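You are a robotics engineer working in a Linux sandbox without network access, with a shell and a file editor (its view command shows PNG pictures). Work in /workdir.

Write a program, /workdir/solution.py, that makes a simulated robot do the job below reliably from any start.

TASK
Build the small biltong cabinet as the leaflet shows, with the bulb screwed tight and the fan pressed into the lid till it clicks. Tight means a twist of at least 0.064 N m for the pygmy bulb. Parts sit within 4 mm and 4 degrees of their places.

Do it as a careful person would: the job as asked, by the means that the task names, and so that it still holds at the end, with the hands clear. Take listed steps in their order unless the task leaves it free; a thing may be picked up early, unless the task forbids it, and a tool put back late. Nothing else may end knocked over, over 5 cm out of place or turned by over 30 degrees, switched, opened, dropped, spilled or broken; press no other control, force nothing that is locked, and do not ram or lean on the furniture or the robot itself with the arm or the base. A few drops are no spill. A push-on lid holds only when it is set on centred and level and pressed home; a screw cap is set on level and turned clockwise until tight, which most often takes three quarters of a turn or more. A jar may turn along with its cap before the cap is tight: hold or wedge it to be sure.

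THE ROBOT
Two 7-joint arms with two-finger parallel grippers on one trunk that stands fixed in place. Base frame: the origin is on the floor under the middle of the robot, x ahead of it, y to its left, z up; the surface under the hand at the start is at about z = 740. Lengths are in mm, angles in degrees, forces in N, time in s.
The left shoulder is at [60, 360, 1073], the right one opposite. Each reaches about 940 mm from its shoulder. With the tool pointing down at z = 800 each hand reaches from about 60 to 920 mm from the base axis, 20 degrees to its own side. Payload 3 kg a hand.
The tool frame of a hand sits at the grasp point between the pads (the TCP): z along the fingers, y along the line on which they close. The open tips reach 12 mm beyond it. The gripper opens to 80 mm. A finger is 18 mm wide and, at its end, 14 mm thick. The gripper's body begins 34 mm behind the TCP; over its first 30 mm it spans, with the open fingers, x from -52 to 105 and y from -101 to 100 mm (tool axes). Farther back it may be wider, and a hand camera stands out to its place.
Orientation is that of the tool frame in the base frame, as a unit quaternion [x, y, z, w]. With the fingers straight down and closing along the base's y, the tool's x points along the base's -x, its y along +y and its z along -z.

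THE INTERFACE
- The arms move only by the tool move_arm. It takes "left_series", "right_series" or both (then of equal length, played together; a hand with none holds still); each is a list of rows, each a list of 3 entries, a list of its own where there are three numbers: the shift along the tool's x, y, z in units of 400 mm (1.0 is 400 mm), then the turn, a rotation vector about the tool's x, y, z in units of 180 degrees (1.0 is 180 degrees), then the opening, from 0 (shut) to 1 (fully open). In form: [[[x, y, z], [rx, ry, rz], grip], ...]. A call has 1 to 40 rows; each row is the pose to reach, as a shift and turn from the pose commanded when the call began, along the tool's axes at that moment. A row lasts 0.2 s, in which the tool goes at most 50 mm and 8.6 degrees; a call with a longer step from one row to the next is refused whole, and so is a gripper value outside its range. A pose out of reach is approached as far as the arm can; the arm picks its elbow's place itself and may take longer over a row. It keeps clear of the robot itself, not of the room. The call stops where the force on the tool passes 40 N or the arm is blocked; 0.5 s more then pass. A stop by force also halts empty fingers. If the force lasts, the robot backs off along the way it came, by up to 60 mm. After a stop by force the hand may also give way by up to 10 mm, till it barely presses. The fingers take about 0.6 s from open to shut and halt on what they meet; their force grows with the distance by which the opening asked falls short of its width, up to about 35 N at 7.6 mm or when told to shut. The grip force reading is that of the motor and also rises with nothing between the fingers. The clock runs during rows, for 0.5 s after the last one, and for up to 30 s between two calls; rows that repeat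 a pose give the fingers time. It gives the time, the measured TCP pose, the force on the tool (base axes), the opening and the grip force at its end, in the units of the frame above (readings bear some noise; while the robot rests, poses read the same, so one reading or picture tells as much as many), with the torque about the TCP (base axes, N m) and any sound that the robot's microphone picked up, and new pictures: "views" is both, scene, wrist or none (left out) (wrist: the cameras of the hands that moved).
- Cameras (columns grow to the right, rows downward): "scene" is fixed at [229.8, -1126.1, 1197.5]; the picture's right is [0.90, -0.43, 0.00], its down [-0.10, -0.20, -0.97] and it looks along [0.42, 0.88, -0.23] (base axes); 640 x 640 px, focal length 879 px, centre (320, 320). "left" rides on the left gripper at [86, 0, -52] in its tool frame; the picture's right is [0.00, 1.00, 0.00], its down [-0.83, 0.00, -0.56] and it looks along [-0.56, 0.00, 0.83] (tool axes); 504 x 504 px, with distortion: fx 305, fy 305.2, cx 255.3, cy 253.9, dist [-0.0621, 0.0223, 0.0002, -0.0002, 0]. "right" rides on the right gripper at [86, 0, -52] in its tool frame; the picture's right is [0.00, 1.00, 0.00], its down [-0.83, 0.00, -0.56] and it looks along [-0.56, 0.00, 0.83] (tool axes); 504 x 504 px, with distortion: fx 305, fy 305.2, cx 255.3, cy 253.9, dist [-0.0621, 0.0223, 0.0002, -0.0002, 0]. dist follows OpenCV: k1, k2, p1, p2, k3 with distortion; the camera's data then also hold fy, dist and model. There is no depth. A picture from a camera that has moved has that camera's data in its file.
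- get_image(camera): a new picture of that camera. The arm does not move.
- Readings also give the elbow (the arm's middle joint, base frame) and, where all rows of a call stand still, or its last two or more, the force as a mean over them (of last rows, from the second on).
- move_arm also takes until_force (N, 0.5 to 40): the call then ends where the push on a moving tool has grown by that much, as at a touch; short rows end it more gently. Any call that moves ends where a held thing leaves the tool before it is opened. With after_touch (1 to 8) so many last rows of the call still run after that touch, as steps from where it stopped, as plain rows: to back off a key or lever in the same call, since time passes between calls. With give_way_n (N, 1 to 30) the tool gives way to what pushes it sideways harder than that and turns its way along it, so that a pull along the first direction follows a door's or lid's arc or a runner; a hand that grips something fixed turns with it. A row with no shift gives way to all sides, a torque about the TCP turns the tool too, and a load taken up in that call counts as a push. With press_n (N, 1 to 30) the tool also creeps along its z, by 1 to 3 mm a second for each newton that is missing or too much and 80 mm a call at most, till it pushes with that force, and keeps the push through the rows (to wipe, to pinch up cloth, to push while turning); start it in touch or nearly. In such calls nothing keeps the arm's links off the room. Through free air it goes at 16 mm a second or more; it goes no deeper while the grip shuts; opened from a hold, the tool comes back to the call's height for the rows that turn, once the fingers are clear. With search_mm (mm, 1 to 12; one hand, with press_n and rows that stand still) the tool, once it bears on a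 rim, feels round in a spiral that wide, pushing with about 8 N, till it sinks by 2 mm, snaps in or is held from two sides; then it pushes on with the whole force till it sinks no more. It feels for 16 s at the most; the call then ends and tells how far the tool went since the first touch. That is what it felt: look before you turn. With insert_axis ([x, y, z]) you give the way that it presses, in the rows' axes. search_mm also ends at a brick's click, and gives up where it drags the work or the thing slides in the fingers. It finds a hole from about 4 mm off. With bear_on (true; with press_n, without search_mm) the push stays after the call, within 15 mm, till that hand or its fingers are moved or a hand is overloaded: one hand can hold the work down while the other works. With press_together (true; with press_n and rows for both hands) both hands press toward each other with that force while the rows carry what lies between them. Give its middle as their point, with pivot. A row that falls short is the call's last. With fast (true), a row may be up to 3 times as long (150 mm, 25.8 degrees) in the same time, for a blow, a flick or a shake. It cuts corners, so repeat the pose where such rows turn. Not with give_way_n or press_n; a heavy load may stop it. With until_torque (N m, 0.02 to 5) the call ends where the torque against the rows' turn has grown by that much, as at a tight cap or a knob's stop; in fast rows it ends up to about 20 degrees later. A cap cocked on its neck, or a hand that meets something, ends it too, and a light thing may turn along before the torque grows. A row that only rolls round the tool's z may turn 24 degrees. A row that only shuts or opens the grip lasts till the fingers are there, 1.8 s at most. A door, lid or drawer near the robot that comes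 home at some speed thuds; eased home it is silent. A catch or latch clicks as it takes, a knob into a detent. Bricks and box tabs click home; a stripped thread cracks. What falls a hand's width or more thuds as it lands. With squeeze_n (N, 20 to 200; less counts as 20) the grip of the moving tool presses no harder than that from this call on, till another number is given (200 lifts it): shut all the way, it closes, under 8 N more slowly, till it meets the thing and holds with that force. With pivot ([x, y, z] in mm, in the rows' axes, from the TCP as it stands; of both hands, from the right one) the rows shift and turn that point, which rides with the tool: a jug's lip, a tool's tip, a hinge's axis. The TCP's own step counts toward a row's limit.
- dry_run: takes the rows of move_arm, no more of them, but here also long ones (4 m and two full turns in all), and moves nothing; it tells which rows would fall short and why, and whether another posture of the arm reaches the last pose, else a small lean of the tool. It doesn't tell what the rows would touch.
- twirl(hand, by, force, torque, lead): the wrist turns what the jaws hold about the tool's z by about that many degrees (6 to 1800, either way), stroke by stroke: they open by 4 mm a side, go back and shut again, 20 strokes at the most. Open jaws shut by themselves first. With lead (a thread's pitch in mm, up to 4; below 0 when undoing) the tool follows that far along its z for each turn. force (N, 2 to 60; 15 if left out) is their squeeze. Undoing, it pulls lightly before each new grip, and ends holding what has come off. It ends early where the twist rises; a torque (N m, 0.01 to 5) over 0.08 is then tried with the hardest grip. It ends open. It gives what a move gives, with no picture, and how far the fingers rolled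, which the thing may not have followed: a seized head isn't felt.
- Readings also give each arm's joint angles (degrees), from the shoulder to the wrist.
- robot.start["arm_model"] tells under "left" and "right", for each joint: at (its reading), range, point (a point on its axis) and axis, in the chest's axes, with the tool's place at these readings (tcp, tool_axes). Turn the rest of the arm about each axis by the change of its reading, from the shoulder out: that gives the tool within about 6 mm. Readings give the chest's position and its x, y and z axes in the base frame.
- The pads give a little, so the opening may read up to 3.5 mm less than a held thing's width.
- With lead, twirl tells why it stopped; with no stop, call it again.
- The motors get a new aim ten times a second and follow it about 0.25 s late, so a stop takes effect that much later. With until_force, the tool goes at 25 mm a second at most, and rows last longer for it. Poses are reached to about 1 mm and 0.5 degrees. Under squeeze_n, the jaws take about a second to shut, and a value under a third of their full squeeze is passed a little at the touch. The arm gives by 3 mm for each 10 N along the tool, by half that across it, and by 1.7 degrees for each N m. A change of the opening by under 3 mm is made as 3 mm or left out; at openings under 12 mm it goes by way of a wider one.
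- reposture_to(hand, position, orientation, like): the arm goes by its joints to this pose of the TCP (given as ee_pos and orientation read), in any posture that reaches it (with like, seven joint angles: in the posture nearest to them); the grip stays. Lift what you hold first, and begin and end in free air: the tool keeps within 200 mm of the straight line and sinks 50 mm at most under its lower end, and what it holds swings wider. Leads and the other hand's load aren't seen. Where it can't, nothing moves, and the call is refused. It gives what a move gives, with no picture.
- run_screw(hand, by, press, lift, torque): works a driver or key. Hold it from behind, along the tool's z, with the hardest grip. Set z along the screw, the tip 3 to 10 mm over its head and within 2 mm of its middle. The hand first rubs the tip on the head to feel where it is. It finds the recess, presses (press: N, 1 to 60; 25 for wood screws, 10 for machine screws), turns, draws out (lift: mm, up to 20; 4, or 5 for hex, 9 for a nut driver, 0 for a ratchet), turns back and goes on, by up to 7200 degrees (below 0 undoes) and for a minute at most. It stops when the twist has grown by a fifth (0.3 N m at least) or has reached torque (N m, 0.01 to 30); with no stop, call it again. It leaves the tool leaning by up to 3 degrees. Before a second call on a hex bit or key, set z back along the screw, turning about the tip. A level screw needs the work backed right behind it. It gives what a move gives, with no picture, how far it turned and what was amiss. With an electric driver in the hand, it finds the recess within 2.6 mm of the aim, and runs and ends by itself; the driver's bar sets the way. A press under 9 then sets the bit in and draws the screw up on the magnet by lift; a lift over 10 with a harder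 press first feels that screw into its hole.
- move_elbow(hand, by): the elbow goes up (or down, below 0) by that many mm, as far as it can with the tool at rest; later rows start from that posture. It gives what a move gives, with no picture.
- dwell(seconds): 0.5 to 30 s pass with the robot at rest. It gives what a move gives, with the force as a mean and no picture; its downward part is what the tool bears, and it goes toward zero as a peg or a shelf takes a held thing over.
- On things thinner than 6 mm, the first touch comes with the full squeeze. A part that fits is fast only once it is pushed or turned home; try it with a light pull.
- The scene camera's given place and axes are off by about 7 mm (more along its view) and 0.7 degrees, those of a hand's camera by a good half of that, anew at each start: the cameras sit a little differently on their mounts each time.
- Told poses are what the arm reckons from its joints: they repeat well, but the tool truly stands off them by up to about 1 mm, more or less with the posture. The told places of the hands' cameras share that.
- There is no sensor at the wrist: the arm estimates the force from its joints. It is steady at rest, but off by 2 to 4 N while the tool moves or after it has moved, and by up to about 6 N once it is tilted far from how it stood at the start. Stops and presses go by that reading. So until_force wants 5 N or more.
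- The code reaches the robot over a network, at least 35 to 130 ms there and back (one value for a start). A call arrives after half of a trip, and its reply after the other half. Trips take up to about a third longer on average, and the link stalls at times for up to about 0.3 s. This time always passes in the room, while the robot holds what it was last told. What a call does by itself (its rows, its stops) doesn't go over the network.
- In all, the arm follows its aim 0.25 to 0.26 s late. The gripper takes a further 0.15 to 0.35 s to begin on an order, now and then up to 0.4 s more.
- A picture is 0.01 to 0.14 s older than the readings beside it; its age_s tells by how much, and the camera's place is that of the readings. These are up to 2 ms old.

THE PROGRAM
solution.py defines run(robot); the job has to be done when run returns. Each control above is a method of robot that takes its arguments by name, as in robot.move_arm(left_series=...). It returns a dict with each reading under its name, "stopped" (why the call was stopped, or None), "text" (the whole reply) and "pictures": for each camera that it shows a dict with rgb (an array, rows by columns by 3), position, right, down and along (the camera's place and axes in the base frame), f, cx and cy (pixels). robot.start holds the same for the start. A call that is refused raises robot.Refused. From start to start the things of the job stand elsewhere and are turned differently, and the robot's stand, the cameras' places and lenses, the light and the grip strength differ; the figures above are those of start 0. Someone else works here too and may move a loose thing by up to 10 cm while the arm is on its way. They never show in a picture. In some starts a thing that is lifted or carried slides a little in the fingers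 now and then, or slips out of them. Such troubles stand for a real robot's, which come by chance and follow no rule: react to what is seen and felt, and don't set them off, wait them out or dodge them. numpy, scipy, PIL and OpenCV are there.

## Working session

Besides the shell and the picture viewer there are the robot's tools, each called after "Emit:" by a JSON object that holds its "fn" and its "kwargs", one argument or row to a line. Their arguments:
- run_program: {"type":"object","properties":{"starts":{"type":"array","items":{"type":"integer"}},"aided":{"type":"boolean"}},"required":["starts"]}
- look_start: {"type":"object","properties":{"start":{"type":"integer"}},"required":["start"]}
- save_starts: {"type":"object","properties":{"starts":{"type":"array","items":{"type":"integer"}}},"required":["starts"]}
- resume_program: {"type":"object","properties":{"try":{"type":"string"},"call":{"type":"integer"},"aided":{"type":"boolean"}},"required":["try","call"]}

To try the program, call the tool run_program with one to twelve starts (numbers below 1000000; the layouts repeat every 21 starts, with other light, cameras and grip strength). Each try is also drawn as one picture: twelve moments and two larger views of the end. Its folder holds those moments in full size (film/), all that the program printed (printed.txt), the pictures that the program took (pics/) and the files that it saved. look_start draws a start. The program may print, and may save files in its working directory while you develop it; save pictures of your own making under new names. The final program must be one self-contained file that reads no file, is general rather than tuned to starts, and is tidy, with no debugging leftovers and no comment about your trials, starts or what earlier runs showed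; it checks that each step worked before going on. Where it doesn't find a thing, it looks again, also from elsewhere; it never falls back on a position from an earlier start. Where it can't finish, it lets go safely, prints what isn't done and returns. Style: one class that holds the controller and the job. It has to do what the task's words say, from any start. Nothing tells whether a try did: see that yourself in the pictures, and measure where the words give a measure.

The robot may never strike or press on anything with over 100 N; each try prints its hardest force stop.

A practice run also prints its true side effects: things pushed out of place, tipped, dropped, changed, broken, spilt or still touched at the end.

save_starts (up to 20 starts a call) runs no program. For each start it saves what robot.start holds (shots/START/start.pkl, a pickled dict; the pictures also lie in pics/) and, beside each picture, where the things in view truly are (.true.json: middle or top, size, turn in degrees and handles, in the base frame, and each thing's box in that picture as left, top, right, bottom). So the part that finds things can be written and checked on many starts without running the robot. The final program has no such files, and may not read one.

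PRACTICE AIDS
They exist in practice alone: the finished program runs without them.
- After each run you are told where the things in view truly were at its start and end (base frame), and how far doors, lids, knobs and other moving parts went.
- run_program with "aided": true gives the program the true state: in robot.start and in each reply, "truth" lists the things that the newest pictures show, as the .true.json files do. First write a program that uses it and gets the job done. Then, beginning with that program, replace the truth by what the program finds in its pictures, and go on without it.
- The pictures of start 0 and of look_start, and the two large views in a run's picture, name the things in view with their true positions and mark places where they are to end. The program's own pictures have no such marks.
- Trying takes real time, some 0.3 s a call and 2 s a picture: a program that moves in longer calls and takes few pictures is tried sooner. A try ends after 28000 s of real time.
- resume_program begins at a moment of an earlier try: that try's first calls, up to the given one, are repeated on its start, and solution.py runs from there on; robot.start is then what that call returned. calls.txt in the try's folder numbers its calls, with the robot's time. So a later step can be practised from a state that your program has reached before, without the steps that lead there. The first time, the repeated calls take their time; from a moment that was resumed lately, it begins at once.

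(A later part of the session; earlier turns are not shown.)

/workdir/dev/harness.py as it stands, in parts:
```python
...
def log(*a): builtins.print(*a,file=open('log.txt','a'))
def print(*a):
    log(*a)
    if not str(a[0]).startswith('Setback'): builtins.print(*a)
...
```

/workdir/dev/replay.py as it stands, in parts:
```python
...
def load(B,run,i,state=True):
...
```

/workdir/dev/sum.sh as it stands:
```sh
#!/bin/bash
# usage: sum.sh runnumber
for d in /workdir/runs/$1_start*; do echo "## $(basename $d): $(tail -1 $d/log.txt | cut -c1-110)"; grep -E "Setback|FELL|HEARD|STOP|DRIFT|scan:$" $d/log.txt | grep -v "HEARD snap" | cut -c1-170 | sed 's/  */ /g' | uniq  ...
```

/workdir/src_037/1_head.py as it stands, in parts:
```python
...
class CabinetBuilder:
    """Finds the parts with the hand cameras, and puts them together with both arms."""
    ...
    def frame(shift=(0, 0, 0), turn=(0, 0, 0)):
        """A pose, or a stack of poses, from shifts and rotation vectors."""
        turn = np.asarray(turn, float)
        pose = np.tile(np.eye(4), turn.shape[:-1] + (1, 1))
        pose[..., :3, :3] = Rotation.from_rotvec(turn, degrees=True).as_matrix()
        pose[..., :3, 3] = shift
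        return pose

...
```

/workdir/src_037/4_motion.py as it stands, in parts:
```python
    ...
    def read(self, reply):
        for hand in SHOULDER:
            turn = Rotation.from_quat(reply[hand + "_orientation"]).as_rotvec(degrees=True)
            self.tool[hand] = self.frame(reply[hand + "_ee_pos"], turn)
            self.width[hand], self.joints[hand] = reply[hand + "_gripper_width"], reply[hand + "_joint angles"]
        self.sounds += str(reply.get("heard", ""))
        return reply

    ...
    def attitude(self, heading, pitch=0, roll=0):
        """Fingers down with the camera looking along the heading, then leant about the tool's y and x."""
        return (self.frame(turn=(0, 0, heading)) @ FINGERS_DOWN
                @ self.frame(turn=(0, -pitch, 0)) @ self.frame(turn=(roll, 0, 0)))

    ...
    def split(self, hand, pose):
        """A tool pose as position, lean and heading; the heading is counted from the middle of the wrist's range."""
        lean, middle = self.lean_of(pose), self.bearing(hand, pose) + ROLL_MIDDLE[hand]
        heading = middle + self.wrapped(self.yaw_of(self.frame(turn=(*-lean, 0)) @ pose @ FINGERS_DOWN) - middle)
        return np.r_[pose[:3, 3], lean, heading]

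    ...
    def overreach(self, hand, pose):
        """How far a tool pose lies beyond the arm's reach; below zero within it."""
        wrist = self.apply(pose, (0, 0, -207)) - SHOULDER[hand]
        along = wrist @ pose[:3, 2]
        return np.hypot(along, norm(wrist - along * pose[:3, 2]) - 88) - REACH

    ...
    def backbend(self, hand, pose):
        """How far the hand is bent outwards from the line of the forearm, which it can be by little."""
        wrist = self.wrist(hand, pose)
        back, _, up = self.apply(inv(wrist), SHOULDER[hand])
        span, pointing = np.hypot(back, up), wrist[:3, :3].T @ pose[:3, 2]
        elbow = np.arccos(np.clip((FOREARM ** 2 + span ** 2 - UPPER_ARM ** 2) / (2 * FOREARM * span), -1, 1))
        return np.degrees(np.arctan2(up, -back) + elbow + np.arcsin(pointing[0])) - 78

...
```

Emit:
{"fn": "run_program", "kwargs": {
  "starts": [73,74,75,76,77,78,79,80,81,82]
}}

```text
start 73: the program ran to its end; ended at 940 s after 407 calls; force stops 0; side effects: bb side0 on the floor; picture: runs/037_start73/film.png
truly, at the start (base frame, mm): cabinet base middle [807.0, 194.0, 768.0], turned -67.0 degrees; grooved post middle [738.0, 417.0, 843.0], turned -90.0 degrees; grooved post middle [738.0, 353.0, 843.0], turned -90.0 degrees; grooved post middle [802.0, 417.0, 843.0], turned -90.0 degrees; grooved post middle [802.0, 353.0, 843.0], turned -90.0 degrees; clear wide panel middle [810.0, 555.0, 832.0], turned -90.0 degrees; notched end panel middle [690.0, 555.0, 832.0], turned -90.0 degrees; clear wide panel middle [870.0, 555.0, 832.0], turned -90.0 degrees; notched end panel middle [750.0, 555.0, 832.0], turned -90.0 degrees; hanging rod middle [660.0, -150.0, 764.0], turned -90.0 degrees; hanging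 rod middle [694.0, -150.0, 764.0], turned -90.0 degrees; hanging rod middle [730.0, -150.0, 764.0], turned -90.0 degrees; slotted drip shield middle [882.0, 6.0, 778.0], turned -118.0 degrees; cabinet lid middle [852.0, -184.0, 756.0], turned -95.0 degrees; pygmy bulb middle [670.0, 15.0, 771.0], turned -90.0 degrees; blue fan middle [782.0, -12.0, 756.0], turned -105.0 degrees
truly, at the end (base frame, mm): cabinet base middle [598.0, 159.0, 768.0], turned -90.0 degrees; grooved post middle [658.0, 74.0, 847.0], turned -90.0 degrees; grooved post middle [538.0, 75.0, 847.0], turned -90.0 degrees; grooved post middle [659.0, 244.0, 848.0], turned -90.0 degrees; grooved post middle [539.0, 245.0, 847.0], turned -90.0 degrees; clear wide panel middle [810.0, 555.0, 832.0], turned -90.0 degrees; notched end panel middle [361.0, 355.0, 2.0], turned 89.0 degrees; clear wide panel middle [870.0, 555.0, 832.0], turned -90.0 degrees; notched end panel middle [750.0, 555.0, 832.0], turned -90.0 degrees; hanging rod middle [660.0, -150.0, 764.0], turned -90.0 degrees; hanging rod middle [694.0, -150.0, 764.0], turned -90.0 degrees; hanging rod middle [730.0, -150.0, 764.0], turned -90.0 degrees; slotted drip shield middle [599.0, 160.0, 813.0], turned -128.0 degrees; cabinet lid middle [852.0, -184.0, 756.0], turned -95.0 degrees; blue fan middle [560.0, -150.0, 756.0], turned -115.0 degrees
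Stopped, as no end panel is to be seen. Not done: end panel, end panel, clear panel, clear panel, rod, rod, rod, lid, fan.

start 74: the program ran to its end; ended at 1089 s after 507 calls; force stops 1, the hardest at 40 N; side effects: none; picture: runs/037_start74/film.png
truly, at the start (base frame, mm): cabinet base middle [755.0, 180.0, 768.0], turned -83.0 degrees; grooved post middle [738.0, 417.0, 843.0], turned -90.0 degrees; grooved post middle [738.0, 353.0, 843.0], turned -90.0 degrees; grooved post middle [802.0, 417.0, 843.0], turned -90.0 degrees; grooved post middle [802.0, 353.0, 843.0], turned -90.0 degrees; clear wide panel middle [810.0, 555.0, 832.0], turned -90.0 degrees; notched end panel middle [690.0, 555.0, 832.0], turned -90.0 degrees; clear wide panel middle [870.0, 555.0, 832.0], turned -90.0 degrees; notched end panel middle [750.0, 555.0, 832.0], turned -90.0 degrees; hanging rod middle [660.0, -150.0, 764.0], turned -90.0 degrees; hanging rod middle [694.0, -150.0, 764.0], turned -90.0 degrees; hanging rod middle [730.0, -150.0, 764.0], turned -90.0 degrees; slotted drip shield middle [855.0, 15.0, 778.0], turned -90.0 degrees; cabinet lid middle [874.0, -147.0, 756.0], turned -80.0 degrees; pygmy bulb middle [670.0, 15.0, 771.0], turned -90.0 degrees; blue fan middle [745.0, 20.0, 756.0], turned -85.0 degrees
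truly, at the end (base frame, mm): cabinet base middle [598.0, 161.0, 768.0], turned -91.0 degrees; grooved post middle [656.0, 75.0, 848.0], turned -91.0 degrees; grooved post middle [536.0, 77.0, 847.0], turned -91.0 degrees; grooved post middle [659.0, 245.0, 848.0], turned -91.0 degrees; grooved post middle [539.0, 247.0, 847.0], turned -91.0 degrees; clear wide panel middle [538.0, 162.0, 859.0], turned 89.0 degrees; notched end panel middle [595.0, 76.0, 859.0], turned 179.0 degrees; clear wide panel middle [658.0, 160.0, 859.0], turned 89.0 degrees; notched end panel middle [598.0, 246.0, 859.0], turned 179.0 degrees; hanging rod middle [628.0, 160.0, 928.0], turned -91.0 degrees; hanging rod middle [596.0, 160.0, 928.0], turned -91.0 degrees; hanging rod middle [566.0, 162.0, 928.0], turned -91.0 degrees; slotted drip shield middle [598.0, 161.0, 813.0], turned -101.0 degrees; cabinet lid middle [596.0, 161.0, 953.0], turned -91.0 degrees; blue fan middle [596.0, 161.0, 970.0], turned -65.0 degrees; clear lamp glass middle [650.0, 810.0, 785.0], turned -90.0 degrees
The cabinet is built.

start 75: the program ran to its end; ended at 1237 s after 566 calls; force stops 0; side effects: none; picture: runs/037_start75/film.png
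truly, at the start (base frame, mm): cabinet base middle [745.0, 184.0, 768.0], turned -89.0 degrees; grooved post middle [738.0, 417.0, 843.0], turned -90.0 degrees; grooved post middle [738.0, 353.0, 843.0], turned -90.0 degrees; grooved post middle [802.0, 417.0, 843.0], turned -90.0 degrees; grooved post middle [802.0, 353.0, 843.0], turned -90.0 degrees; clear wide panel middle [810.0, 555.0, 832.0], turned -90.0 degrees; notched end panel middle [690.0, 555.0, 832.0], turned -90.0 degrees; clear wide panel middle [870.0, 555.0, 832.0], turned -90.0 degrees; notched end panel middle [750.0, 555.0, 832.0], turned -90.0 degrees; hanging rod middle [660.0, -150.0, 764.0], turned -90.0 degrees; hanging rod middle [694.0, -150.0, 764.0], turned -90.0 degrees; hanging rod middle [730.0, -150.0, 764.0], turned -90.0 degrees; slotted drip shield middle [908.0, 104.0, 778.0], turned -97.0 degrees; cabinet lid middle [859.0, -187.0, 756.0], turned -85.0 degrees; pygmy bulb middle [670.0, 15.0, 771.0], turned -90.0 degrees; blue fan middle [745.0, -5.0, 756.0], turned -94.0 degrees
truly, at the end (base frame, mm): cabinet base middle [599.0, 160.0, 768.0], turned -90.0 degrees; grooved post middle [658.0, 74.0, 847.0], turned -91.0 degrees; grooved post middle [538.0, 75.0, 848.0], turned -90.0 degrees; grooved post middle [540.0, 245.0, 847.0], turned 0.0 degrees; grooved post middle [660.0, 245.0, 848.0], turned -90.0 degrees; clear wide panel middle [539.0, 161.0, 859.0], turned -91.0 degrees; notched end panel middle [599.0, 75.0, 859.0], turned 180.0 degrees; clear wide panel middle [659.0, 160.0, 859.0], turned 90.0 degrees; notched end panel middle [599.0, 245.0, 859.0], turned 180.0 degrees; hanging rod middle [630.0, 159.0, 928.0], turned -90.0 degrees; hanging rod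 middle [599.0, 160.0, 928.0], turned -90.0 degrees; hanging rod middle [568.0, 160.0, 928.0], turned -90.0 degrees; slotted drip shield middle [599.0, 160.0, 813.0], turned -38.0 degrees; cabinet lid middle [598.0, 160.0, 953.0], turned -91.0 degrees; blue fan middle [598.0, 160.0, 970.0], turned -80.0 degrees
The cabinet is built.

start 76: the program ran to its end; ended at 556 s after 216 calls; force stops 0; side effects: none; picture: runs/037_start76/film.png
truly, at the start (base frame, mm): cabinet base middle [774.0, 182.0, 768.0], turned -96.0 degrees; grooved post middle [738.0, 417.0, 843.0], turned -90.0 degrees; grooved post middle [738.0, 353.0, 843.0], turned -90.0 degrees; grooved post middle [802.0, 417.0, 843.0], turned -90.0 degrees; grooved post middle [802.0, 353.0, 843.0], turned -90.0 degrees; clear wide panel middle [810.0, 555.0, 832.0], turned -90.0 degrees; notched end panel middle [690.0, 555.0, 832.0], turned -90.0 degrees; clear wide panel middle [870.0, 555.0, 832.0], turned -90.0 degrees; notched end panel middle [750.0, 555.0, 832.0], turned -90.0 degrees; hanging rod middle [660.0, -150.0, 764.0], turned -90.0 degrees; hanging rod middle [694.0, -150.0, 764.0], turned -90.0 degrees; hanging rod middle [730.0, -150.0, 764.0], turned -90.0 degrees; slotted drip shield middle [850.0, 17.0, 778.0], turned -88.0 degrees; cabinet lid middle [855.0, -148.0, 756.0], turned -86.0 degrees; pygmy bulb middle [670.0, 15.0, 771.0], turned -90.0 degrees; blue fan middle [757.0, 22.0, 756.0], turned -90.0 degrees
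truly, at the end (base frame, mm): cabinet base middle [599.0, 160.0, 768.0], turned -90.0 degrees; grooved post middle [738.0, 417.0, 843.0], turned -90.0 degrees; grooved post middle [738.0, 353.0, 843.0], turned -90.0 degrees; grooved post middle [802.0, 417.0, 843.0], turned -90.0 degrees; grooved post middle [802.0, 353.0, 843.0], turned -90.0 degrees; clear wide panel middle [810.0, 555.0, 832.0], turned -90.0 degrees; notched end panel middle [690.0, 555.0, 832.0], turned -90.0 degrees; clear wide panel middle [870.0, 555.0, 832.0], turned -90.0 degrees; notched end panel middle [750.0, 555.0, 832.0], turned -90.0 degrees; hanging rod middle [660.0, -150.0, 764.0], turned -90.0 degrees; hanging rod middle [694.0, -150.0, 764.0], turned -90.0 degrees; hanging rod middle [730.0, -150.0, 764.0], turned -90.0 degrees; slotted drip shield middle [922.0, 37.0, 778.0], turned -88.0 degrees; cabinet lid middle [855.0, -148.0, 756.0], turned -86.0 degrees; pygmy bulb middle [599.0, 160.0, 811.0], turned -118.0 degrees; blue fan middle [757.0, 22.0, 756.0], turned -90.0 degrees
Stopped, as the shield can't be reached. Not done: shield, post, post, post, post, end panel, end panel, clear panel, clear panel, rod, rod, rod, lid, fan.

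start 77: the program ran to its end; ended at 1108 s after 499 calls; force stops 0; side effects: none; picture: runs/037_start77/film.png
truly, at the start (base frame, mm): cabinet base middle [754.0, 186.0, 768.0], turned -102.0 degrees; grooved post middle [738.0, 417.0, 843.0], turned -90.0 degrees; grooved post middle [738.0, 353.0, 843.0], turned -90.0 degrees; grooved post middle [802.0, 417.0, 843.0], turned -90.0 degrees; grooved post middle [802.0, 353.0, 843.0], turned -90.0 degrees; clear wide panel middle [810.0, 555.0, 832.0], turned -90.0 degrees; notched end panel middle [690.0, 555.0, 832.0], turned -90.0 degrees; clear wide panel middle [870.0, 555.0, 832.0], turned -90.0 degrees; notched end panel middle [750.0, 555.0, 832.0], turned -90.0 degrees; hanging rod middle [660.0, -150.0, 764.0], turned -90.0 degrees; hanging rod middle [694.0, -150.0, 764.0], turned -90.0 degrees; hanging rod middle [730.0, -150.0, 764.0], turned -90.0 degrees; slotted drip shield middle [847.0, -9.0, 778.0], turned -71.0 degrees; cabinet lid middle [868.0, -186.0, 756.0], turned -102.0 degrees; pygmy bulb middle [670.0, 15.0, 771.0], turned -90.0 degrees; blue fan middle [765.0, 16.0, 756.0], turned -78.0 degrees
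truly, at the end (base frame, mm): cabinet base middle [600.0, 162.0, 768.0], turned -90.0 degrees; grooved post middle [660.0, 76.0, 847.0], turned -90.0 degrees; grooved post middle [539.0, 77.0, 847.0], turned -90.0 degrees; grooved post middle [540.0, 247.0, 847.0], turned -90.0 degrees; grooved post middle [660.0, 247.0, 847.0], turned -90.0 degrees; clear wide panel middle [539.0, 162.0, 859.0], turned 90.0 degrees; notched end panel middle [599.0, 76.0, 859.0], turned 180.0 degrees; clear wide panel middle [660.0, 163.0, 859.0], turned 90.0 degrees; notched end panel middle [599.0, 247.0, 859.0], turned -180.0 degrees; hanging rod middle [630.0, 161.0, 928.0], turned -90.0 degrees; hanging rod middle [600.0, 162.0, 928.0], turned -90.0 degrees; hanging rod middle [568.0, 162.0, 928.0], turned -90.0 degrees; slotted drip shield middle [600.0, 162.0, 813.0], turned -52.0 degrees; cabinet lid middle [599.0, 162.0, 953.0], turned -90.0 degrees; blue fan middle [599.0, 162.0, 970.0], turned -61.0 degrees; clear lamp glass middle [650.0, 810.0, 785.0], turned -90.0 degrees
The cabinet is built.

start 78: the program ran to its end; ended at 1167 s after 544 calls; force stops 0; side effects: none; picture: runs/037_start78/film.png
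truly, at the start (base frame, mm): cabinet base middle [796.0, 172.0, 768.0], turned -89.0 degrees; grooved post middle [738.0, 417.0, 843.0], turned -90.0 degrees; grooved post middle [738.0, 353.0, 843.0], turned -90.0 degrees; grooved post middle [802.0, 417.0, 843.0], turned -90.0 degrees; grooved post middle [802.0, 353.0, 843.0], turned -90.0 degrees; clear wide panel middle [810.0, 555.0, 832.0], turned -90.0 degrees; notched end panel middle [690.0, 555.0, 832.0], turned -90.0 degrees; clear wide panel middle [870.0, 555.0, 832.0], turned -90.0 degrees; notched end panel middle [750.0, 555.0, 832.0], turned -90.0 degrees; hanging rod middle [660.0, -150.0, 764.0], turned -90.0 degrees; hanging rod middle [694.0, -150.0, 764.0], turned -90.0 degrees; hanging rod middle [730.0, -150.0, 764.0], turned -90.0 degrees; slotted drip shield middle [834.0, 13.0, 778.0], turned -101.0 degrees; cabinet lid middle [849.0, -161.0, 756.0], turned -89.0 degrees; pygmy bulb middle [670.0, 15.0, 771.0], turned -90.0 degrees; blue fan middle [654.0, 108.0, 756.0], turned -70.0 degrees
truly, at the end (base frame, mm): cabinet base middle [598.0, 159.0, 768.0], turned -90.0 degrees; grooved post middle [658.0, 74.0, 847.0], turned -91.0 degrees; grooved post middle [538.0, 75.0, 847.0], turned -90.0 degrees; grooved post middle [659.0, 244.0, 847.0], turned -90.0 degrees; grooved post middle [539.0, 245.0, 847.0], turned -90.0 degrees; clear wide panel middle [538.0, 160.0, 859.0], turned 90.0 degrees; notched end panel middle [597.0, 74.0, 859.0], turned 179.0 degrees; clear wide panel middle [659.0, 160.0, 859.0], turned 90.0 degrees; notched end panel middle [598.0, 244.0, 859.0], turned 180.0 degrees; hanging rod middle [629.0, 159.0, 928.0], turned -90.0 degrees; hanging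 rod middle [597.0, 160.0, 928.0], turned -90.0 degrees; hanging rod middle [567.0, 159.0, 928.0], turned -90.0 degrees; slotted drip shield middle [599.0, 159.0, 813.0], turned -91.0 degrees; cabinet lid middle [598.0, 159.0, 953.0], turned -91.0 degrees; blue fan middle [598.0, 159.0, 970.0], turned 30.0 degrees; clear lamp glass middle [650.0, 810.0, 785.0], turned -90.0 degrees
The cabinet is built.

start 79: the program ran to its end; ended at 1083 s after 511 calls; force stops 0; side effects: none; picture: runs/037_start79/film.png
truly, at the start (base frame, mm): cabinet base middle [811.0, 188.0, 768.0], turned -69.0 degrees; grooved post middle [738.0, 417.0, 843.0], turned -90.0 degrees; grooved post middle [738.0, 353.0, 843.0], turned -90.0 degrees; grooved post middle [802.0, 417.0, 843.0], turned -90.0 degrees; grooved post middle [802.0, 353.0, 843.0], turned -90.0 degrees; clear wide panel middle [810.0, 555.0, 832.0], turned -90.0 degrees; notched end panel middle [690.0, 555.0, 832.0], turned -90.0 degrees; clear wide panel middle [870.0, 555.0, 832.0], turned -90.0 degrees; notched end panel middle [750.0, 555.0, 832.0], turned -90.0 degrees; hanging rod middle [660.0, -150.0, 764.0], turned -90.0 degrees; hanging rod middle [694.0, -150.0, 764.0], turned -90.0 degrees; hanging rod middle [730.0, -150.0, 764.0], turned -90.0 degrees; slotted drip shield middle [854.0, -2.0, 778.0], turned -73.0 degrees; cabinet lid middle [889.0, -180.0, 756.0], turned -89.0 degrees; pygmy bulb middle [670.0, 15.0, 771.0], turned -90.0 degrees; blue fan middle [641.0, 77.0, 756.0], turned -55.0 degrees
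truly, at the end (base frame, mm): cabinet base middle [601.0, 160.0, 768.0], turned -91.0 degrees; grooved post middle [659.0, 74.0, 847.0], turned -91.0 degrees; grooved post middle [540.0, 76.0, 847.0], turned -91.0 degrees; grooved post middle [542.0, 246.0, 847.0], turned -91.0 degrees; grooved post middle [662.0, 244.0, 847.0], turned -91.0 degrees; clear wide panel middle [541.0, 161.0, 859.0], turned 89.0 degrees; notched end panel middle [599.0, 74.0, 859.0], turned 179.0 degrees; clear wide panel middle [660.0, 160.0, 859.0], turned 89.0 degrees; notched end panel middle [601.0, 245.0, 859.0], turned 180.0 degrees; hanging rod middle [631.0, 160.0, 928.0], turned -90.0 degrees; hanging rod middle [600.0, 161.0, 928.0], turned -90.0 degrees; hanging rod middle [569.0, 161.0, 928.0], turned -91.0 degrees; slotted drip shield middle [600.0, 160.0, 813.0], turned -74.0 degrees; cabinet lid middle [599.0, 160.0, 953.0], turned -91.0 degrees; blue fan middle [599.0, 160.0, 970.0], turned -127.0 degrees; clear lamp glass middle [650.0, 810.0, 785.0], turned -90.0 degrees
The cabinet is built.

start 80: the program ran to its end; ended at 1516 s after 713 calls; force stops 0; side effects: none; picture: runs/037_start80/film.png
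truly, at the start (base frame, mm): cabinet base middle [804.0, 187.0, 768.0], turned -106.0 degrees; grooved post middle [738.0, 417.0, 843.0], turned -90.0 degrees; grooved post middle [738.0, 353.0, 843.0], turned -90.0 degrees; grooved post middle [802.0, 417.0, 843.0], turned -90.0 degrees; grooved post middle [802.0, 353.0, 843.0], turned -90.0 degrees; clear wide panel middle [810.0, 555.0, 832.0], turned -90.0 degrees; notched end panel middle [690.0, 555.0, 832.0], turned -90.0 degrees; clear wide panel middle [870.0, 555.0, 832.0], turned -90.0 degrees; notched end panel middle [750.0, 555.0, 832.0], turned -90.0 degrees; hanging rod middle [660.0, -150.0, 764.0], turned -90.0 degrees; hanging rod middle [694.0, -150.0, 764.0], turned -90.0 degrees; hanging rod middle [730.0, -150.0, 764.0], turned -90.0 degrees; slotted drip shield middle [877.0, -25.0, 778.0], turned -94.0 degrees; cabinet lid middle [853.0, -198.0, 756.0], turned -96.0 degrees; pygmy bulb middle [670.0, 15.0, 771.0], turned -90.0 degrees; blue fan middle [753.0, 11.0, 756.0], turned -120.0 degrees
truly, at the end (base frame, mm): cabinet base middle [599.0, 160.0, 768.0], turned -91.0 degrees; grooved post middle [659.0, 74.0, 847.0], turned -91.0 degrees; grooved post middle [538.0, 76.0, 847.0], turned -91.0 degrees; grooved post middle [540.0, 246.0, 847.0], turned -91.0 degrees; grooved post middle [661.0, 245.0, 847.0], turned -91.0 degrees; clear wide panel middle [539.0, 162.0, 859.0], turned 89.0 degrees; notched end panel middle [597.0, 75.0, 859.0], turned 179.0 degrees; clear wide panel middle [660.0, 160.0, 859.0], turned 89.0 degrees; notched end panel middle [599.0, 246.0, 859.0], turned 180.0 degrees; hanging rod middle [629.0, 159.0, 928.0], turned -90.0 degrees; hanging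 rod middle [598.0, 160.0, 928.0], turned -91.0 degrees; hanging rod middle [568.0, 161.0, 928.0], turned -90.0 degrees; slotted drip shield middle [599.0, 160.0, 813.0], turned -108.0 degrees; cabinet lid middle [598.0, 161.0, 953.0], turned -91.0 degrees; clear lamp glass middle [650.0, 810.0, 785.0], turned -90.0 degrees
The cabinet is built.

start 81: the program ran to its end; ended at 1115 s after 528 calls; force stops 0; side effects: none; picture: runs/037_start81/film.png
truly, at the start (base frame, mm): cabinet base middle [794.0, 185.0, 768.0], turned -106.0 degrees; grooved post middle [738.0, 417.0, 843.0], turned -90.0 degrees; grooved post middle [738.0, 353.0, 843.0], turned -90.0 degrees; grooved post middle [802.0, 417.0, 843.0], turned -90.0 degrees; grooved post middle [802.0, 353.0, 843.0], turned -90.0 degrees; clear wide panel middle [810.0, 555.0, 832.0], turned -90.0 degrees; notched end panel middle [690.0, 555.0, 832.0], turned -90.0 degrees; clear wide panel middle [870.0, 555.0, 832.0], turned -90.0 degrees; notched end panel middle [750.0, 555.0, 832.0], turned -90.0 degrees; hanging rod middle [660.0, -150.0, 764.0], turned -90.0 degrees; hanging rod middle [694.0, -150.0, 764.0], turned -90.0 degrees; hanging rod middle [730.0, -150.0, 764.0], turned -90.0 degrees; slotted drip shield middle [837.0, -25.0, 778.0], turned -106.0 degrees; cabinet lid middle [846.0, -191.0, 756.0], turned -88.0 degrees; pygmy bulb middle [670.0, 15.0, 771.0], turned -90.0 degrees; blue fan middle [759.0, 13.0, 756.0], turned -103.0 degrees
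truly, at the end (base frame, mm): cabinet base middle [601.0, 159.0, 768.0], turned -90.0 degrees; grooved post middle [660.0, 74.0, 847.0], turned -91.0 degrees; grooved post middle [540.0, 75.0, 847.0], turned -90.0 degrees; grooved post middle [542.0, 245.0, 847.0], turned -91.0 degrees; grooved post middle [662.0, 244.0, 847.0], turned -90.0 degrees; clear wide panel middle [540.0, 161.0, 859.0], turned 89.0 degrees; notched end panel middle [600.0, 74.0, 859.0], turned 179.0 degrees; clear wide panel middle [662.0, 158.0, 859.0], turned 90.0 degrees; notched end panel middle [601.0, 244.0, 859.0], turned 179.0 degrees; hanging rod middle [631.0, 159.0, 928.0], turned -90.0 degrees; hanging rod middle [600.0, 159.0, 928.0], turned -90.0 degrees; hanging rod middle [570.0, 158.0, 928.0], turned -90.0 degrees; slotted drip shield middle [601.0, 159.0, 813.0], turned -86.0 degrees; cabinet lid middle [601.0, 160.0, 953.0], turned -91.0 degrees; blue fan middle [601.0, 160.0, 970.0], turned -122.0 degrees; clear lamp glass middle [650.0, 810.0, 785.0], turned -90.0 degrees
The cabinet is built.

start 82: the program ran to its end; ended at 1075 s after 510 calls; force stops 0; side effects: none; picture: runs/037_start82/film.png
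truly, at the start (base frame, mm): cabinet base middle [773.0, 202.0, 768.0], turned -99.0 degrees; grooved post middle [738.0, 417.0, 843.0], turned -90.0 degrees; grooved post middle [738.0, 353.0, 843.0], turned -90.0 degrees; grooved post middle [802.0, 417.0, 843.0], turned -90.0 degrees; grooved post middle [802.0, 353.0, 843.0], turned -90.0 degrees; clear wide panel middle [810.0, 555.0, 832.0], turned -90.0 degrees; notched end panel middle [690.0, 555.0, 832.0], turned -90.0 degrees; clear wide panel middle [870.0, 555.0, 832.0], turned -90.0 degrees; notched end panel middle [750.0, 555.0, 832.0], turned -90.0 degrees; hanging rod middle [660.0, -150.0, 764.0], turned -90.0 degrees; hanging rod middle [694.0, -150.0, 764.0], turned -90.0 degrees; hanging rod middle [730.0, -150.0, 764.0], turned -90.0 degrees; slotted drip shield middle [867.0, 39.0, 778.0], turned -94.0 degrees; cabinet lid middle [843.0, -142.0, 756.0], turned -91.0 degrees; pygmy bulb middle [670.0, 15.0, 771.0], turned -90.0 degrees; blue fan middle [735.0, 11.0, 756.0], turned -111.0 degrees
truly, at the end (base frame, mm): cabinet base middle [599.0, 160.0, 768.0], turned -90.0 degrees; grooved post middle [659.0, 76.0, 847.0], turned -90.0 degrees; grooved post middle [539.0, 75.0, 847.0], turned -90.0 degrees; grooved post middle [539.0, 246.0, 847.0], turned -90.0 degrees; grooved post middle [659.0, 245.0, 847.0], turned -90.0 degrees; clear wide panel middle [539.0, 161.0, 859.0], turned 90.0 degrees; notched end panel middle [598.0, 76.0, 859.0], turned -180.0 degrees; clear wide panel middle [659.0, 161.0, 859.0], turned 90.0 degrees; notched end panel middle [599.0, 246.0, 859.0], turned -180.0 degrees; hanging rod middle [629.0, 159.0, 928.0], turned -90.0 degrees; hanging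 rod middle [598.0, 161.0, 928.0], turned -90.0 degrees; hanging rod middle [567.0, 160.0, 928.0], turned -90.0 degrees; slotted drip shield middle [599.0, 160.0, 813.0], turned -44.0 degrees; cabinet lid middle [598.0, 160.0, 953.0], turned -90.0 degrees; blue fan middle [598.0, 160.0, 970.0], turned -72.0 degrees; clear lamp glass middle [650.0, 810.0, 785.0], turned -90.0 degrees
The cabinet is built.
```

```bash
cd /workdir/dev && python3 drops.py 037; ./sum.sh 037 6
```

```text
## 037_start73 Stopped, as no end panel is to be seen. Not done: end panel, end panel
   end panel : Gl0/c20 REALSLIP FELL z823  v78c([,832,-115,,780]|119)0.07F v81c([,852,-112,,768]|95)0.09F
## 037_start74 The cabinet is built.
## 037_start75 The cabinet is built.
   post : Gl0/c3 pick failed Gl0/c0
   clear panel : Gl0/c21 SQUARE put([620,460,824]|0)1 REALSLIP FELL z779  v65c([564,446,741]|90)0.52T Gl88/c176 SQUARE put([620,460,824]|0)0
## 037_start76 Stopped, as the shield can't be reached. Not done: shield, post, post,
   shield : Gr39/c20 pick failed v34c([,861,-153,,732]|12)0.73T Gr14/c8 pick failed v41c([967,-57,818]|56)0.24F v44c([955,,34,746]|86)0.21F v47c([919,,36,735]|3)0.20F v55c([921,,37,776]|1)0.84T nograsp drag
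## 037_start77 The cabinet is built.
## 037_start78 The cabinet is built.
   place_base () : Gl0/c0 pick failed v16c([867,173,755]|0)0.74T Gl17/c9 put([598,160,757]|0)18
   post : Gl0/c2 pick failed Gl0/c0
## 037_start79 The cabinet is built.
## 037_start80 The cabinet is built.
   clear_site 150 : Gr3/c2 put([,560,-150,,756]|0)3 FELL z804  v39c([,599,-117,,755]|1)0.85T Gr1/c1 put([,560,-150,,756]|0)0 FELL z804  v47c([,590,-123,,755]|1)0.83T Gr1/c1 put([,560,-150,,756]|0)0
   post : Gl0/c13 REALSLIP FELL z810  v57c([674,327,750]|90)0.74T Gl10/c94R put([755,270,838]|0)80 Gl0/c10 pick failed v65c([757,221,749]|90)0.66T Gl1/c96R put([575,420,838]|0)90 Gl0/c3
## 037_start81 The cabinet is built.
   clear_site 150 : Gr6/c3 pick failed v39c([811,-36,755]|1)0.80T Gr8/c22 put([,560,-150,,756]|0)9
## 037_start82 The cabinet is built.
## 037_start73: Stopped, as no end panel is to be seen. Not done: end panel, end panel, clear panel, clear panel, rod, rod, ro
 [309] t=676 STOP stopped in row 5 (left hand): the held thing left the tool; the commanded pose is now the measured one [619.6, 283.2, 1020.5] 0.0 
 FELL end panel from [690.3 554.8 748. ] bottom 823.0 [] scene
 FELL end panel from [690.3 554.8 748. ] bottom 823.0 [] left
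Setback: the end panel slipped out of the fingers.
## 037_start74: The cabinet is built.
 [455] t=991 STOP stopped in row 6 (right hand): the force on the tool passed its limit at 40 N (the readings are from after the stop); th [873.2, -146.8, 771.7] 79.9 
## 037_start75: The cabinet is built.
 [318] t=721 STOP stopped in row 5 (left hand): the held thing left the tool; the commanded pose is now the measured one [635.2, 460.1, 951.5] 0.0 
 FELL clear panel from [809.9 555.3 748. ] bottom 779.0 [] scene
 FELL clear panel from [809.9 555.3 748. ] bottom 779.0 [] left
Setback: the clear panel slipped out of the fingers.
## 037_start76: Stopped, as the shield can't be reached. Not done: shield, post, post, post, post, end panel, end panel, clear
 v28 scan:
 v35 scan:
## 037_start77: The cabinet is built.
## 037_start78: The cabinet is built.
## 037_start79: The cabinet is built.
## 037_start80: The cabinet is built.
 [145] t=372 STOP stopped in row 16 (right hand): the held thing left the tool; the commanded pose is now the measured one [589.6, -125.7, 833.7] 34.8 
 FELL fan from [754.2 11.6 740. ] bottom 804.0 [] scene
 FELL fan from [754.2 11.6 740. ] bottom 804.0 [] right
Setback: the fan slipped out of the fingers.
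 [184] t=443 STOP stopped in row 4 (right hand): the held thing left the tool; the commanded pose is now the measured one [585.8, -127.7, 833.1] 34.8 
 FELL fan from [ 598.9 -117. 740.2] bottom 804.0 [] scene
## 037_start81: The cabinet is built.
## 037_start82: The cabinet is built.
```

View /workdir/runs/037_start80/film.png

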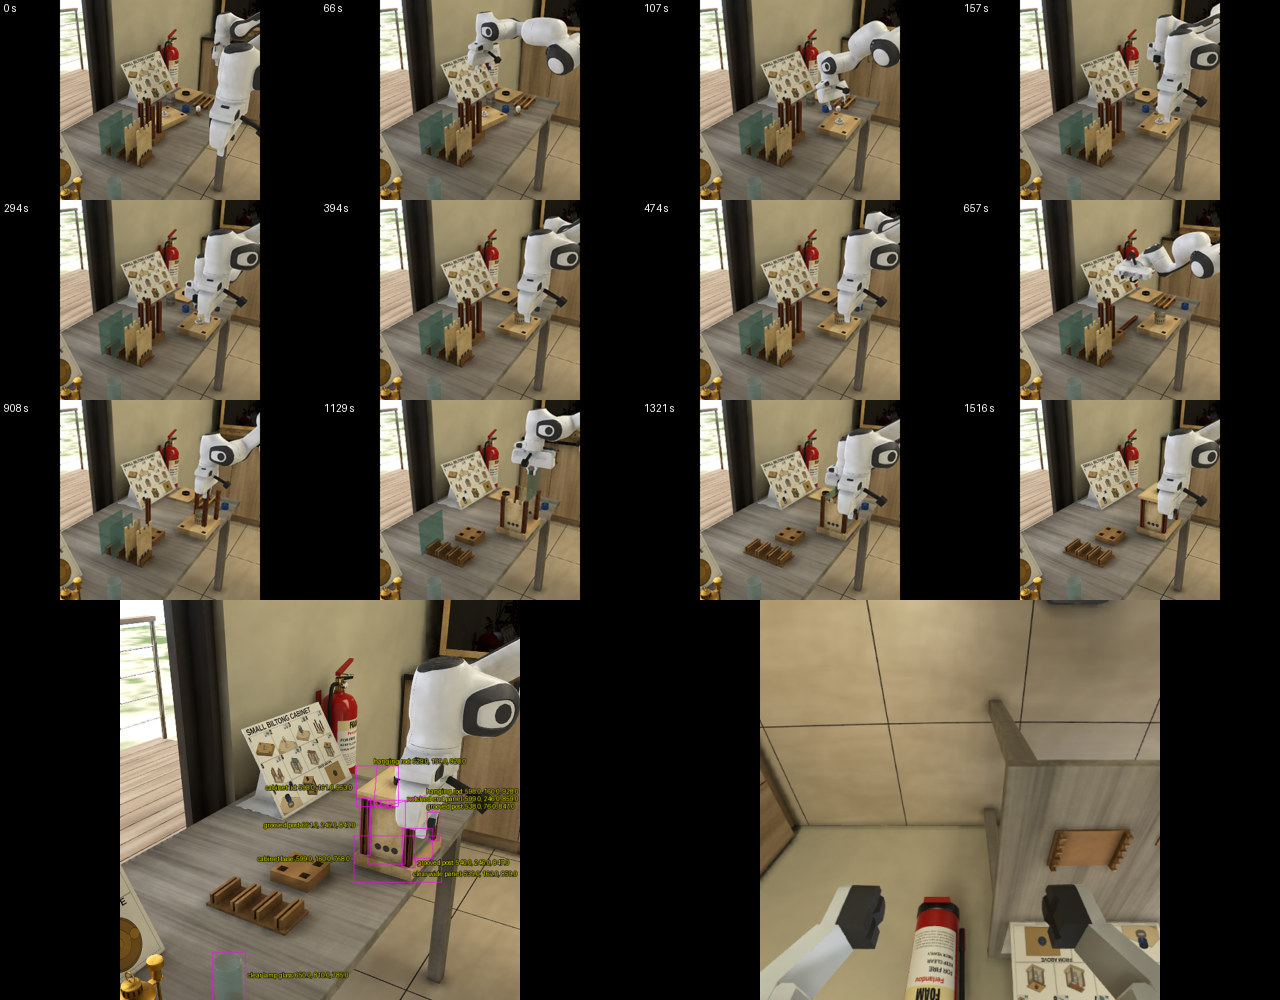

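```bash
cd /workdir/runs && echo 80; sed -n '/clear_site 150/,/install post/p' 037_start80/log.txt | cut -c1-200 | head -32; tail -4 037_start80/log.txt | cut -c1-200; echo 74; sed -n '/install lid/,/install fan/p' 037_start74/log.txt | cut -c1-220; echo 76;  sed -n '/install shield/,$p' 037_start76/log.txt | cut -c1-220
```

```text
80
== [131] t=345 real=595 clear_site 150 J [-52 -28  22] [44 36  0]
   grasp fan right [751.4  11.2 769.    1.5  -2.6  30. ] cost 2 over -18 dry 1
   v32 see_loose fan q0.80 at [754.2  11.6 740. ] d [2.8 0.4 0. ] [-0.  0.  0.] 
   v33 close_in fan q0.70 at [754.5  12.  738.4] d [ 0.3  0.4 -1.6] [-0.  0. -0.] 
   [141] t=364 jaws 0 -> 44.9 [754.8  11.1 769.3]
   lower_to fan ([,560,-150,,756]|0) tool [ 560. -150.  769.    1.   -3.   20.]
   [145] t=372 STOP stopped in row 16 (right hand): the held thing left the tool; the commanded pose is now the measured one [589.6, -125.7, 833.7] 34.8 
   FELL fan from [754.2  11.6 740. ] bottom 804.0 [] scene
   FELL fan from [754.2  11.6 740. ] bottom 804.0 [] right
   [149] t=376 jaws 66 -> 66.0 [ 589.6 -125.7  833.7]
Setback: the fan slipped out of the fingers.
   v36 search_fallen fan 10s 0.76([,599,-117,,755]|1) 0.75([,599,-117,,755]|1) 0.75([,599,-117,,755]|1) 0.75([,599,-117,,755]|1) truth set()
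   v39 confirm ([,599,-117,,755]|1) q 0.85 0.85 0.82 0.82 True ([,598,-117,,755]|0) 
   grasp fan right [ 598.1 -116.7  769.2   -0.3   -0.5   21.3] cost 1 over -201 dry 1
   v40 see_loose fan q0.83 at [ 598.9 -117.   740.2] d [ 0.5 -0.1  0. ] [-0.  0.  0.] 
   v41 close_in fan q0.71 at [ 598.5 -117.4  739.6] d [ 0.6 -0.2 -0.6] [-0.  0.  0.] 
   [181] t=439 jaws 0 -> 44.9 [ 598.7 -117.2  769.7]
   lower_to fan ([,560,-150,,756]|0) tool [ 560. -150.  769.    0.   -0.   20.]
   [184] t=443 STOP stopped in row 4 (right hand): the held thing left the tool; the commanded pose is now the measured one [585.8, -127.7, 833.1] 34.8 
   FELL fan from [ 598.9 -117.   740.2] bottom 804.0 [] scene
   FELL fan from [ 598.9 -117.   740.2] bottom 804.0 [] right
   [188] t=447 jaws 66 -> 65.5 [ 585.8 -127.7  832.8]
Setback: the fan slipped out of the fingers.
   v44 search_fallen fan 7s 0.82([,590,-123,,755]|1) 0.82([,590,-123,,755]|1) 0.82([,590,-123,,755]|1) 0.82([,590,-123,,755]|1) truth set()
   v47 confirm ([,590,-123,,755]|1) q 0.83 0.83 0.81 0.81 True ([,590,-124,,755]|1) 
   grasp fan right [ 589.7 -123.8  769.4   -0.8   -0.8   26. ] cost 1 over -212 dry 1
   v48 see_loose fan q0.81 at [ 590.3 -124.   740.4] d [0.2 0.2 0. ] [-0.  0. -0.] 
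   v49 close_in fan q0.68 at [ 590.6 -124.1  739.1] d [-0.2  0.3 -1.3] [-0.  0.  0.] 
   [220] t=510 jaws 0 -> 45.1 [ 589.7 -123.2  769.2]
   lower_to fan ([,560,-150,,756]|0) tool [ 560. -150.  769.    0.   -0.   20.]
   v50 see_load fan q 0.69 0.68 0.27 d [ 0.9  0.4 -1.2] [-0.  3.  0.] 
   sink to -10.0 F7: 0.1 True [-0.3 -0.3] [-0.9, 1.5, 0.3]
   sink to -14.0 F14: -1.3 True [-0.1 -0.5] [-1.0, 0.8, -1.1]
   [708] t=1507 jaws 66 -> 66.0 [598.  161.4 982.8]
   v117 examine fan q0.66 at [598.1 161.  953.6] d [ 0.7 -0.6 -0.5] [-0.  -0.2  0. ] 
The cabinet is built.
74
== [444] t=966 real=1210 install lid J [-36 -27   7] [ 64  35 -26]
   v76 see_cabinet frame q0.49 at [595.4 160.6 739.9] d [-2.   0.   0.1] [0.  0.  0.1] 
   grasp lid right [ 873.7 -147.7  771.5    3.9  -20.6  190.6] cost 12 over -13 dry 1
   [449] REPOSTURE [69.5, 30.5, -33.8, 79.6, 17.1, 75.0, -9.6] -> [8.0, -32.7, -13.7, 152.9, -8.5, 59.4, 0.7]
   v77 see_loose lid q0.87 at [ 873.5 -146.5  740. ] d [-0.1  1.2  0. ] [ 0.   0.  -0.2] 
   [455] t=991 STOP stopped in row 6 (right hand): the force on the tool passed its limit at 40 N (the readings are from after the stop); th [873.2, -146.8, 771.7] 79.9 
   v78 close_in lid q0.83 at [ 874.  -146.5  740. ] d [ 0.4 -0.1  0. ] [ 0. -0.  0.] 
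   [457] t=993 jaws 0 -> 53.9 [ 872.9 -146.9  771.6]
   v79 see_load lid q 0.63 0.63 0.33 d [-0.8 -0.1 -0. ] [ 0.   0.8 -0.1] 
   lined up in 2 [0.38, 0.48, 16.38] [0.12, -0.15, -0.04]
   sink to 2.0 F7: 2.6 False [0.5 0.1] [1.2, 2.6, -0.6]
   sink to -15.0 F8: 0.4 True [0.5 0.7] [0.7, 2.3, 0.8]
   [474] t=1025 jaws 80 -> 79.9 [594.9 161.2 968.8]
   v80 examine lid q0.74 at [596.4 161.4 937.9] d [1.  0.9 1.1] [ 0.   0.3 -0. ] 
== [477] t=1028 real=1266 install fan J [-36 -27   7] [ 56  28 -12]
76
== [103] t=296 real=556 install shield J [-22 -26  -7] [30 49 20]
   grasp shield right [850.   18.5 803.   19.5 -33.8 210. ] cost 20 over -15 dry 0
   v28 see_loose shield q0.18 at [861.1   3.  740. ] d [ 11.1 -15.5   0. ] [ 0.  0. -0.] 
   v28 scan:
   pick failed
   v31 search_fallen shield 15s 0.81([,861,-153,,732]|12) 0.35([963,,63,777]|72) 0.35([952,,78,781]|78) 0.31([953,,83,765]|91) truth set()
   v34 confirm ([,861,-153,,732]|12) q 0.73 0.73 0.27 0.25 True ([,856,-149,,735]|4) 
   grasp shield right [ 856.2 -145.2  806.2   -2.9  -14.   198.9] cost 8 over -13 dry 0
   v35 see_loose shield q0.29 at [ 870.5 -156.   743.8] d [14.6 -2.3  0. ] [-0. -0.  0.] 
   v35 scan:
   pick failed
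   v38 search_fallen shield 13s 0.43([,842,-154,,753]|102) 0.40([967,-57,818]|56) 0.39([976,-34,787]|91) 0.38([,995,-174,,788]|34) truth set()
   v41 confirm ([967,-57,818]|56) q 0.2 0.2 0.19 0.24 False ([966,-60,811]|124) 
   v44 confirm ([955,,34,746]|86) q 0.21 0.21 0.19 0.19 False ([952,,33,741]|92) 
   v47 confirm ([919,,36,735]|3) q 0.18 0.18 0.2 0.2 False ([921,,35,733]|4) 
   v52 search_fallen shield 24s 0.72([921,,37,776]|1) 0.55([,989,-201,,785]|47) 0.50([596,168,749]|14) 0.48([984,,83,760]|54) truth set()
   v55 confirm ([921,,37,776]|1) q 0.84 0.84 0.51 0.49 True ([924,,39,774]|1) 
   no grasp shield [924.5  39.7 740.9]
   [214] t=549 slid ([924,,39,775]|2) -> ([924,,39,775]|2) False
Stopped, as the shield can't be reached. Not done: shield, post, post, post, post, end panel, end panel, clear panel, clear panel, rod, rod, rod, lid, fan.
```

```bash
cd /workdir/runs/037_start73 && ls drop*; sed -n '/install end panel/,/Setback/p' log.txt | cut -c1-200; python3 - <<'E'
import cv2,glob,numpy as np
f=sorted(glob.glob('drop*')); ims=[cv2.resize(cv2.imread(x),(560,560)) for x in f]
cv2.imwrite('/tmp/m.png',np.hstack(ims))
E
grep -n "" calls.txt | sed -n 300,312p
```

```text
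drop311_scene.png
drop312_left.png
== [295] t=649 real=895 install end panel J [-22  17  35] [ 28 -38 -32]
   grasp end panel left [689.7 540.3 893.5   0.    0.   89.8] cost 20 over -144 dry 1
   v55 see_loose end panel q0.60 at [690.3 554.8 748. ] d [ 0.5 -1.1  0. ] [ 0.  -0.   0.2] 
   [302] t=663 jaws 0 -> 4.0 [690.2 539.3 893.5]
   v56 see_load end panel q 0.76 d [ 1.  -0.1 -0.8] [ 0.  -0.3  0. ] 
   [309] t=676 STOP stopped in row 5 (left hand): the held thing left the tool; the commanded pose is now the measured one [619.6, 283.2, 1020.5] 0.0 
   FELL end panel from [690.3 554.8 748. ] bottom 823.0 [] scene
   FELL end panel from [690.3 554.8 748. ] bottom 823.0 [] left
   [313] t=679 jaws 28 -> 28.0 [ 619.4  282.8 1020. ]
Setback: the end panel slipped out of the fingers.
300:300 658.6 s move_arm
301:301 661.6 s move_arm
302:302 663.1 s move_arm
303:303 664.7 s move_arm
304:304 666.3 s move_arm
305:305 667.9 s move_arm
306:306 671.3 s move_arm
307:307 671.5 s get_image
308:308 674.3 s move_arm
309:309 675.8 s move_arm
310:310 677.4 s dwell
311:311 677.5 s get_image
312:312 677.6 s get_image
```

View /tmp/m.png

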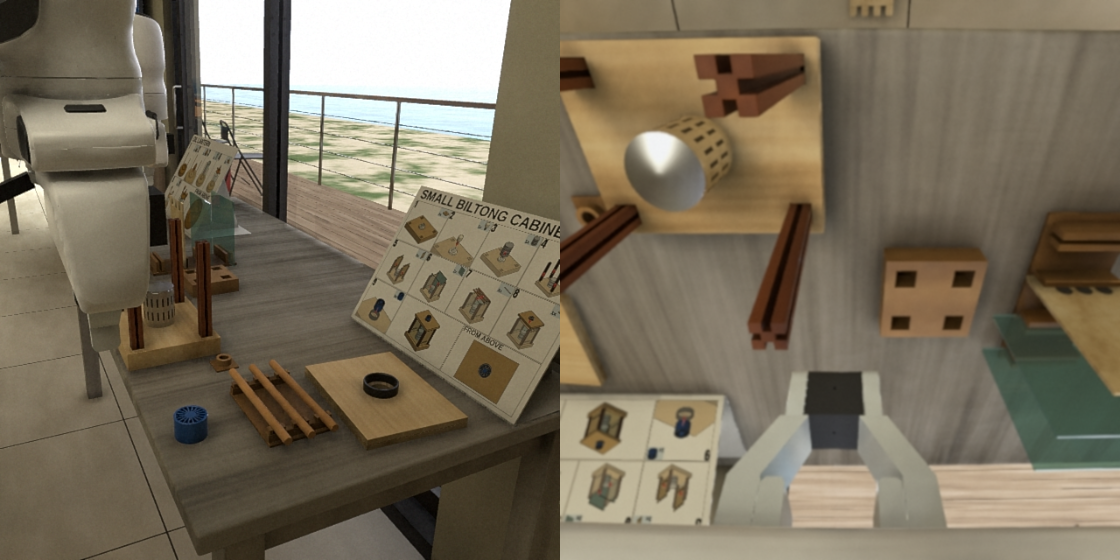

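```bash
cd /workdir/runs && grep -H "passed its limit" 02[6-9]*/log.txt 03*/log.txt | sed 's/the force on the tool passed.*th \[/[/' | cut -c1-170; python3 - <<'E'
import glob,re
# moves by someone: survey position vs confirm position without a drop
for d in sorted(glob.glob('02[4-9]_start*')+glob.glob('03[0-7]_start*')):
    try: T=open(d+'/log.txt').read()
    except: continue
    for st in T.split('\n== '):
        if 'pick failed' in st and 'FELL' not in st.split('pick failed')[0] and 'Setback' not in st.split('pick failed')[0]:
            pre=st.split('pick failed')[0]
            g=re.findall(r'grasp ([a-z ]+?) (left|right) \[(.*?)\]',pre)
            sl=re.findall(r'see_loose .*? q([\d.]+) at \[(.*?)\]',pre)
            nx=re.findall(r'grasp ([a-z ]+?) (left|right) \[(.*?)\]',st.split('pick failed')[-1])
            if g and g[-1][0]!='post': print(d,g[-1][0],[round(float(x)) for x in g[-1][2].split()[:2]],'q',sl and sl[-1][0],'->',nx and [round(float(x)) for x in nx[0][2].split()[:5]])
E
```

```text
029_start38/log.txt:   [844] t=1540 STOP stopped in row 9 (left hand): the force on the tool passed its limit at 57 N (the readings are from after the stop); the [824.2, 
034_start65/log.txt:   [95] t=206 STOP the force on the tool passed its limit at 40 N (the readings are from after the stop); the commanded pose is now the mea [597.2, 15
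034_start65/log.txt:   [603] t=1310 STOP stopped in row 24 (right hand): the force on the tool passed its limit at 42 N (the readings are from after the stop); t [656.1, 
037_start74/log.txt:   [455] t=991 STOP stopped in row 6 (right hand): [873.2, -146.8, 771.7] 79.9 
034_start70 fan [643, 111] q 0.82 -> [599, 172, 769, 0, 0]
037_start76 shield [850, 18] q 0.18 -> []
037_start78 base [795, 170] q 0.87 -> [867, 172, 800, -4, -16]
037_start81 fan [759, 14] q 0.80 -> [811, -36, 770, 6, -6]
```

```bash
cd /workdir/dev && cat t1.py | head -20 && cat > t38.py <<'E'
from t1 import *
st=pickle.load(open('/workdir/shots/0/start.pkl','rb'))
class R: start=st
B=CabinetBuilder(R)
for z in (803,795,778,771):
    out=[]
    for lean in (30,40,48,55,60,70,80,90):
        best=None
        for d in range(700,1100,2):
            T=B.frame((60+d,360,z))@B.attitude(0,lean)
            if B.overreach('left',T)<=0: best=(d,B.backbend('left',T))
        out.append(f'{lean}:{best[0]}/{best[1]:.0f}')
    print(z,*out)
T=B.frame((900,360,800))@B.attitude(0,40); print(T[:3,2])
E
python3 t38.py
```

```text
import sys,glob,pickle,json,time,numpy as np,cv2
from types import SimpleNamespace as NS
np.set_printoptions(precision=2,suppress=True,linewidth=200)
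exec(''.join(open(f).read() for f in sorted(glob.glob('/workdir/src/[1-5]_*.py'))))
NAMES={'cabinet base':'base','pygmy bulb':'bulb','slotted drip shield':'shield','grooved post':'post','notched end panel':'end panel','clear wide panel':'clear panel','hanging rod':'rod','cabinet lid':'lid','blue fan':'fan'}
def fake(st): return NS(start=st,get_image=lambda camera:{'pictures':st['pictures']})
if __name__=='__main__':
  h=sys.argv[1]; names=sys.argv[2].split(',')
  for s in map(int,sys.argv[3:]):
    st=pickle.load(open(f'/workdir/shots/{s}/start.pkl','rb')); B=CabinetBuilder(fake(st)); v=B.look(h)
    T=json.load(open(f'/workdir/shots/{s}/pics/000_scene.true.json'))['things']
    for n in names:
        p=B.parts[n]; t0=time.time(); tr=[t for t in T if NAMES.get(t['name'])==n]
        F=B.search(v,p,B.frame((0,0,p.rest)),len(tr)); out=[]
        for P,q in F:
            d=min((P[:2,3]-t['centre'][:2] for t in tr),key=np.linalg.norm)
            out.append('%s%.2f(%.0f,%.0f)'%('*' if np.linalg.norm(d)<12 else '',q,*(d if np.linalg.norm(d)<12 else P[:2,3])))
        print(s,n,'%.1fs'%(time.time()-t0),' '.join(out))
803 30:878/-29 40:892/-16 48:896/-6 55:896/3 60:892/10 70:878/23 80:884/28 90:894/40
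795 30:876/-28 40:890/-16 48:894/-5 55:892/4 60:888/11 70:874/24 80:882/28 90:892/40
778 30:872/-27 40:884/-14 48:888/-3 55:886/6 60:882/12 70:866/26 80:878/30 90:888/41
771 30:870/-26 40:882/-13 48:886/-3 55:884/6 60:880/13 70:862/27 80:876/30 90:886/42
[ 0.64  0.   -0.77]
```

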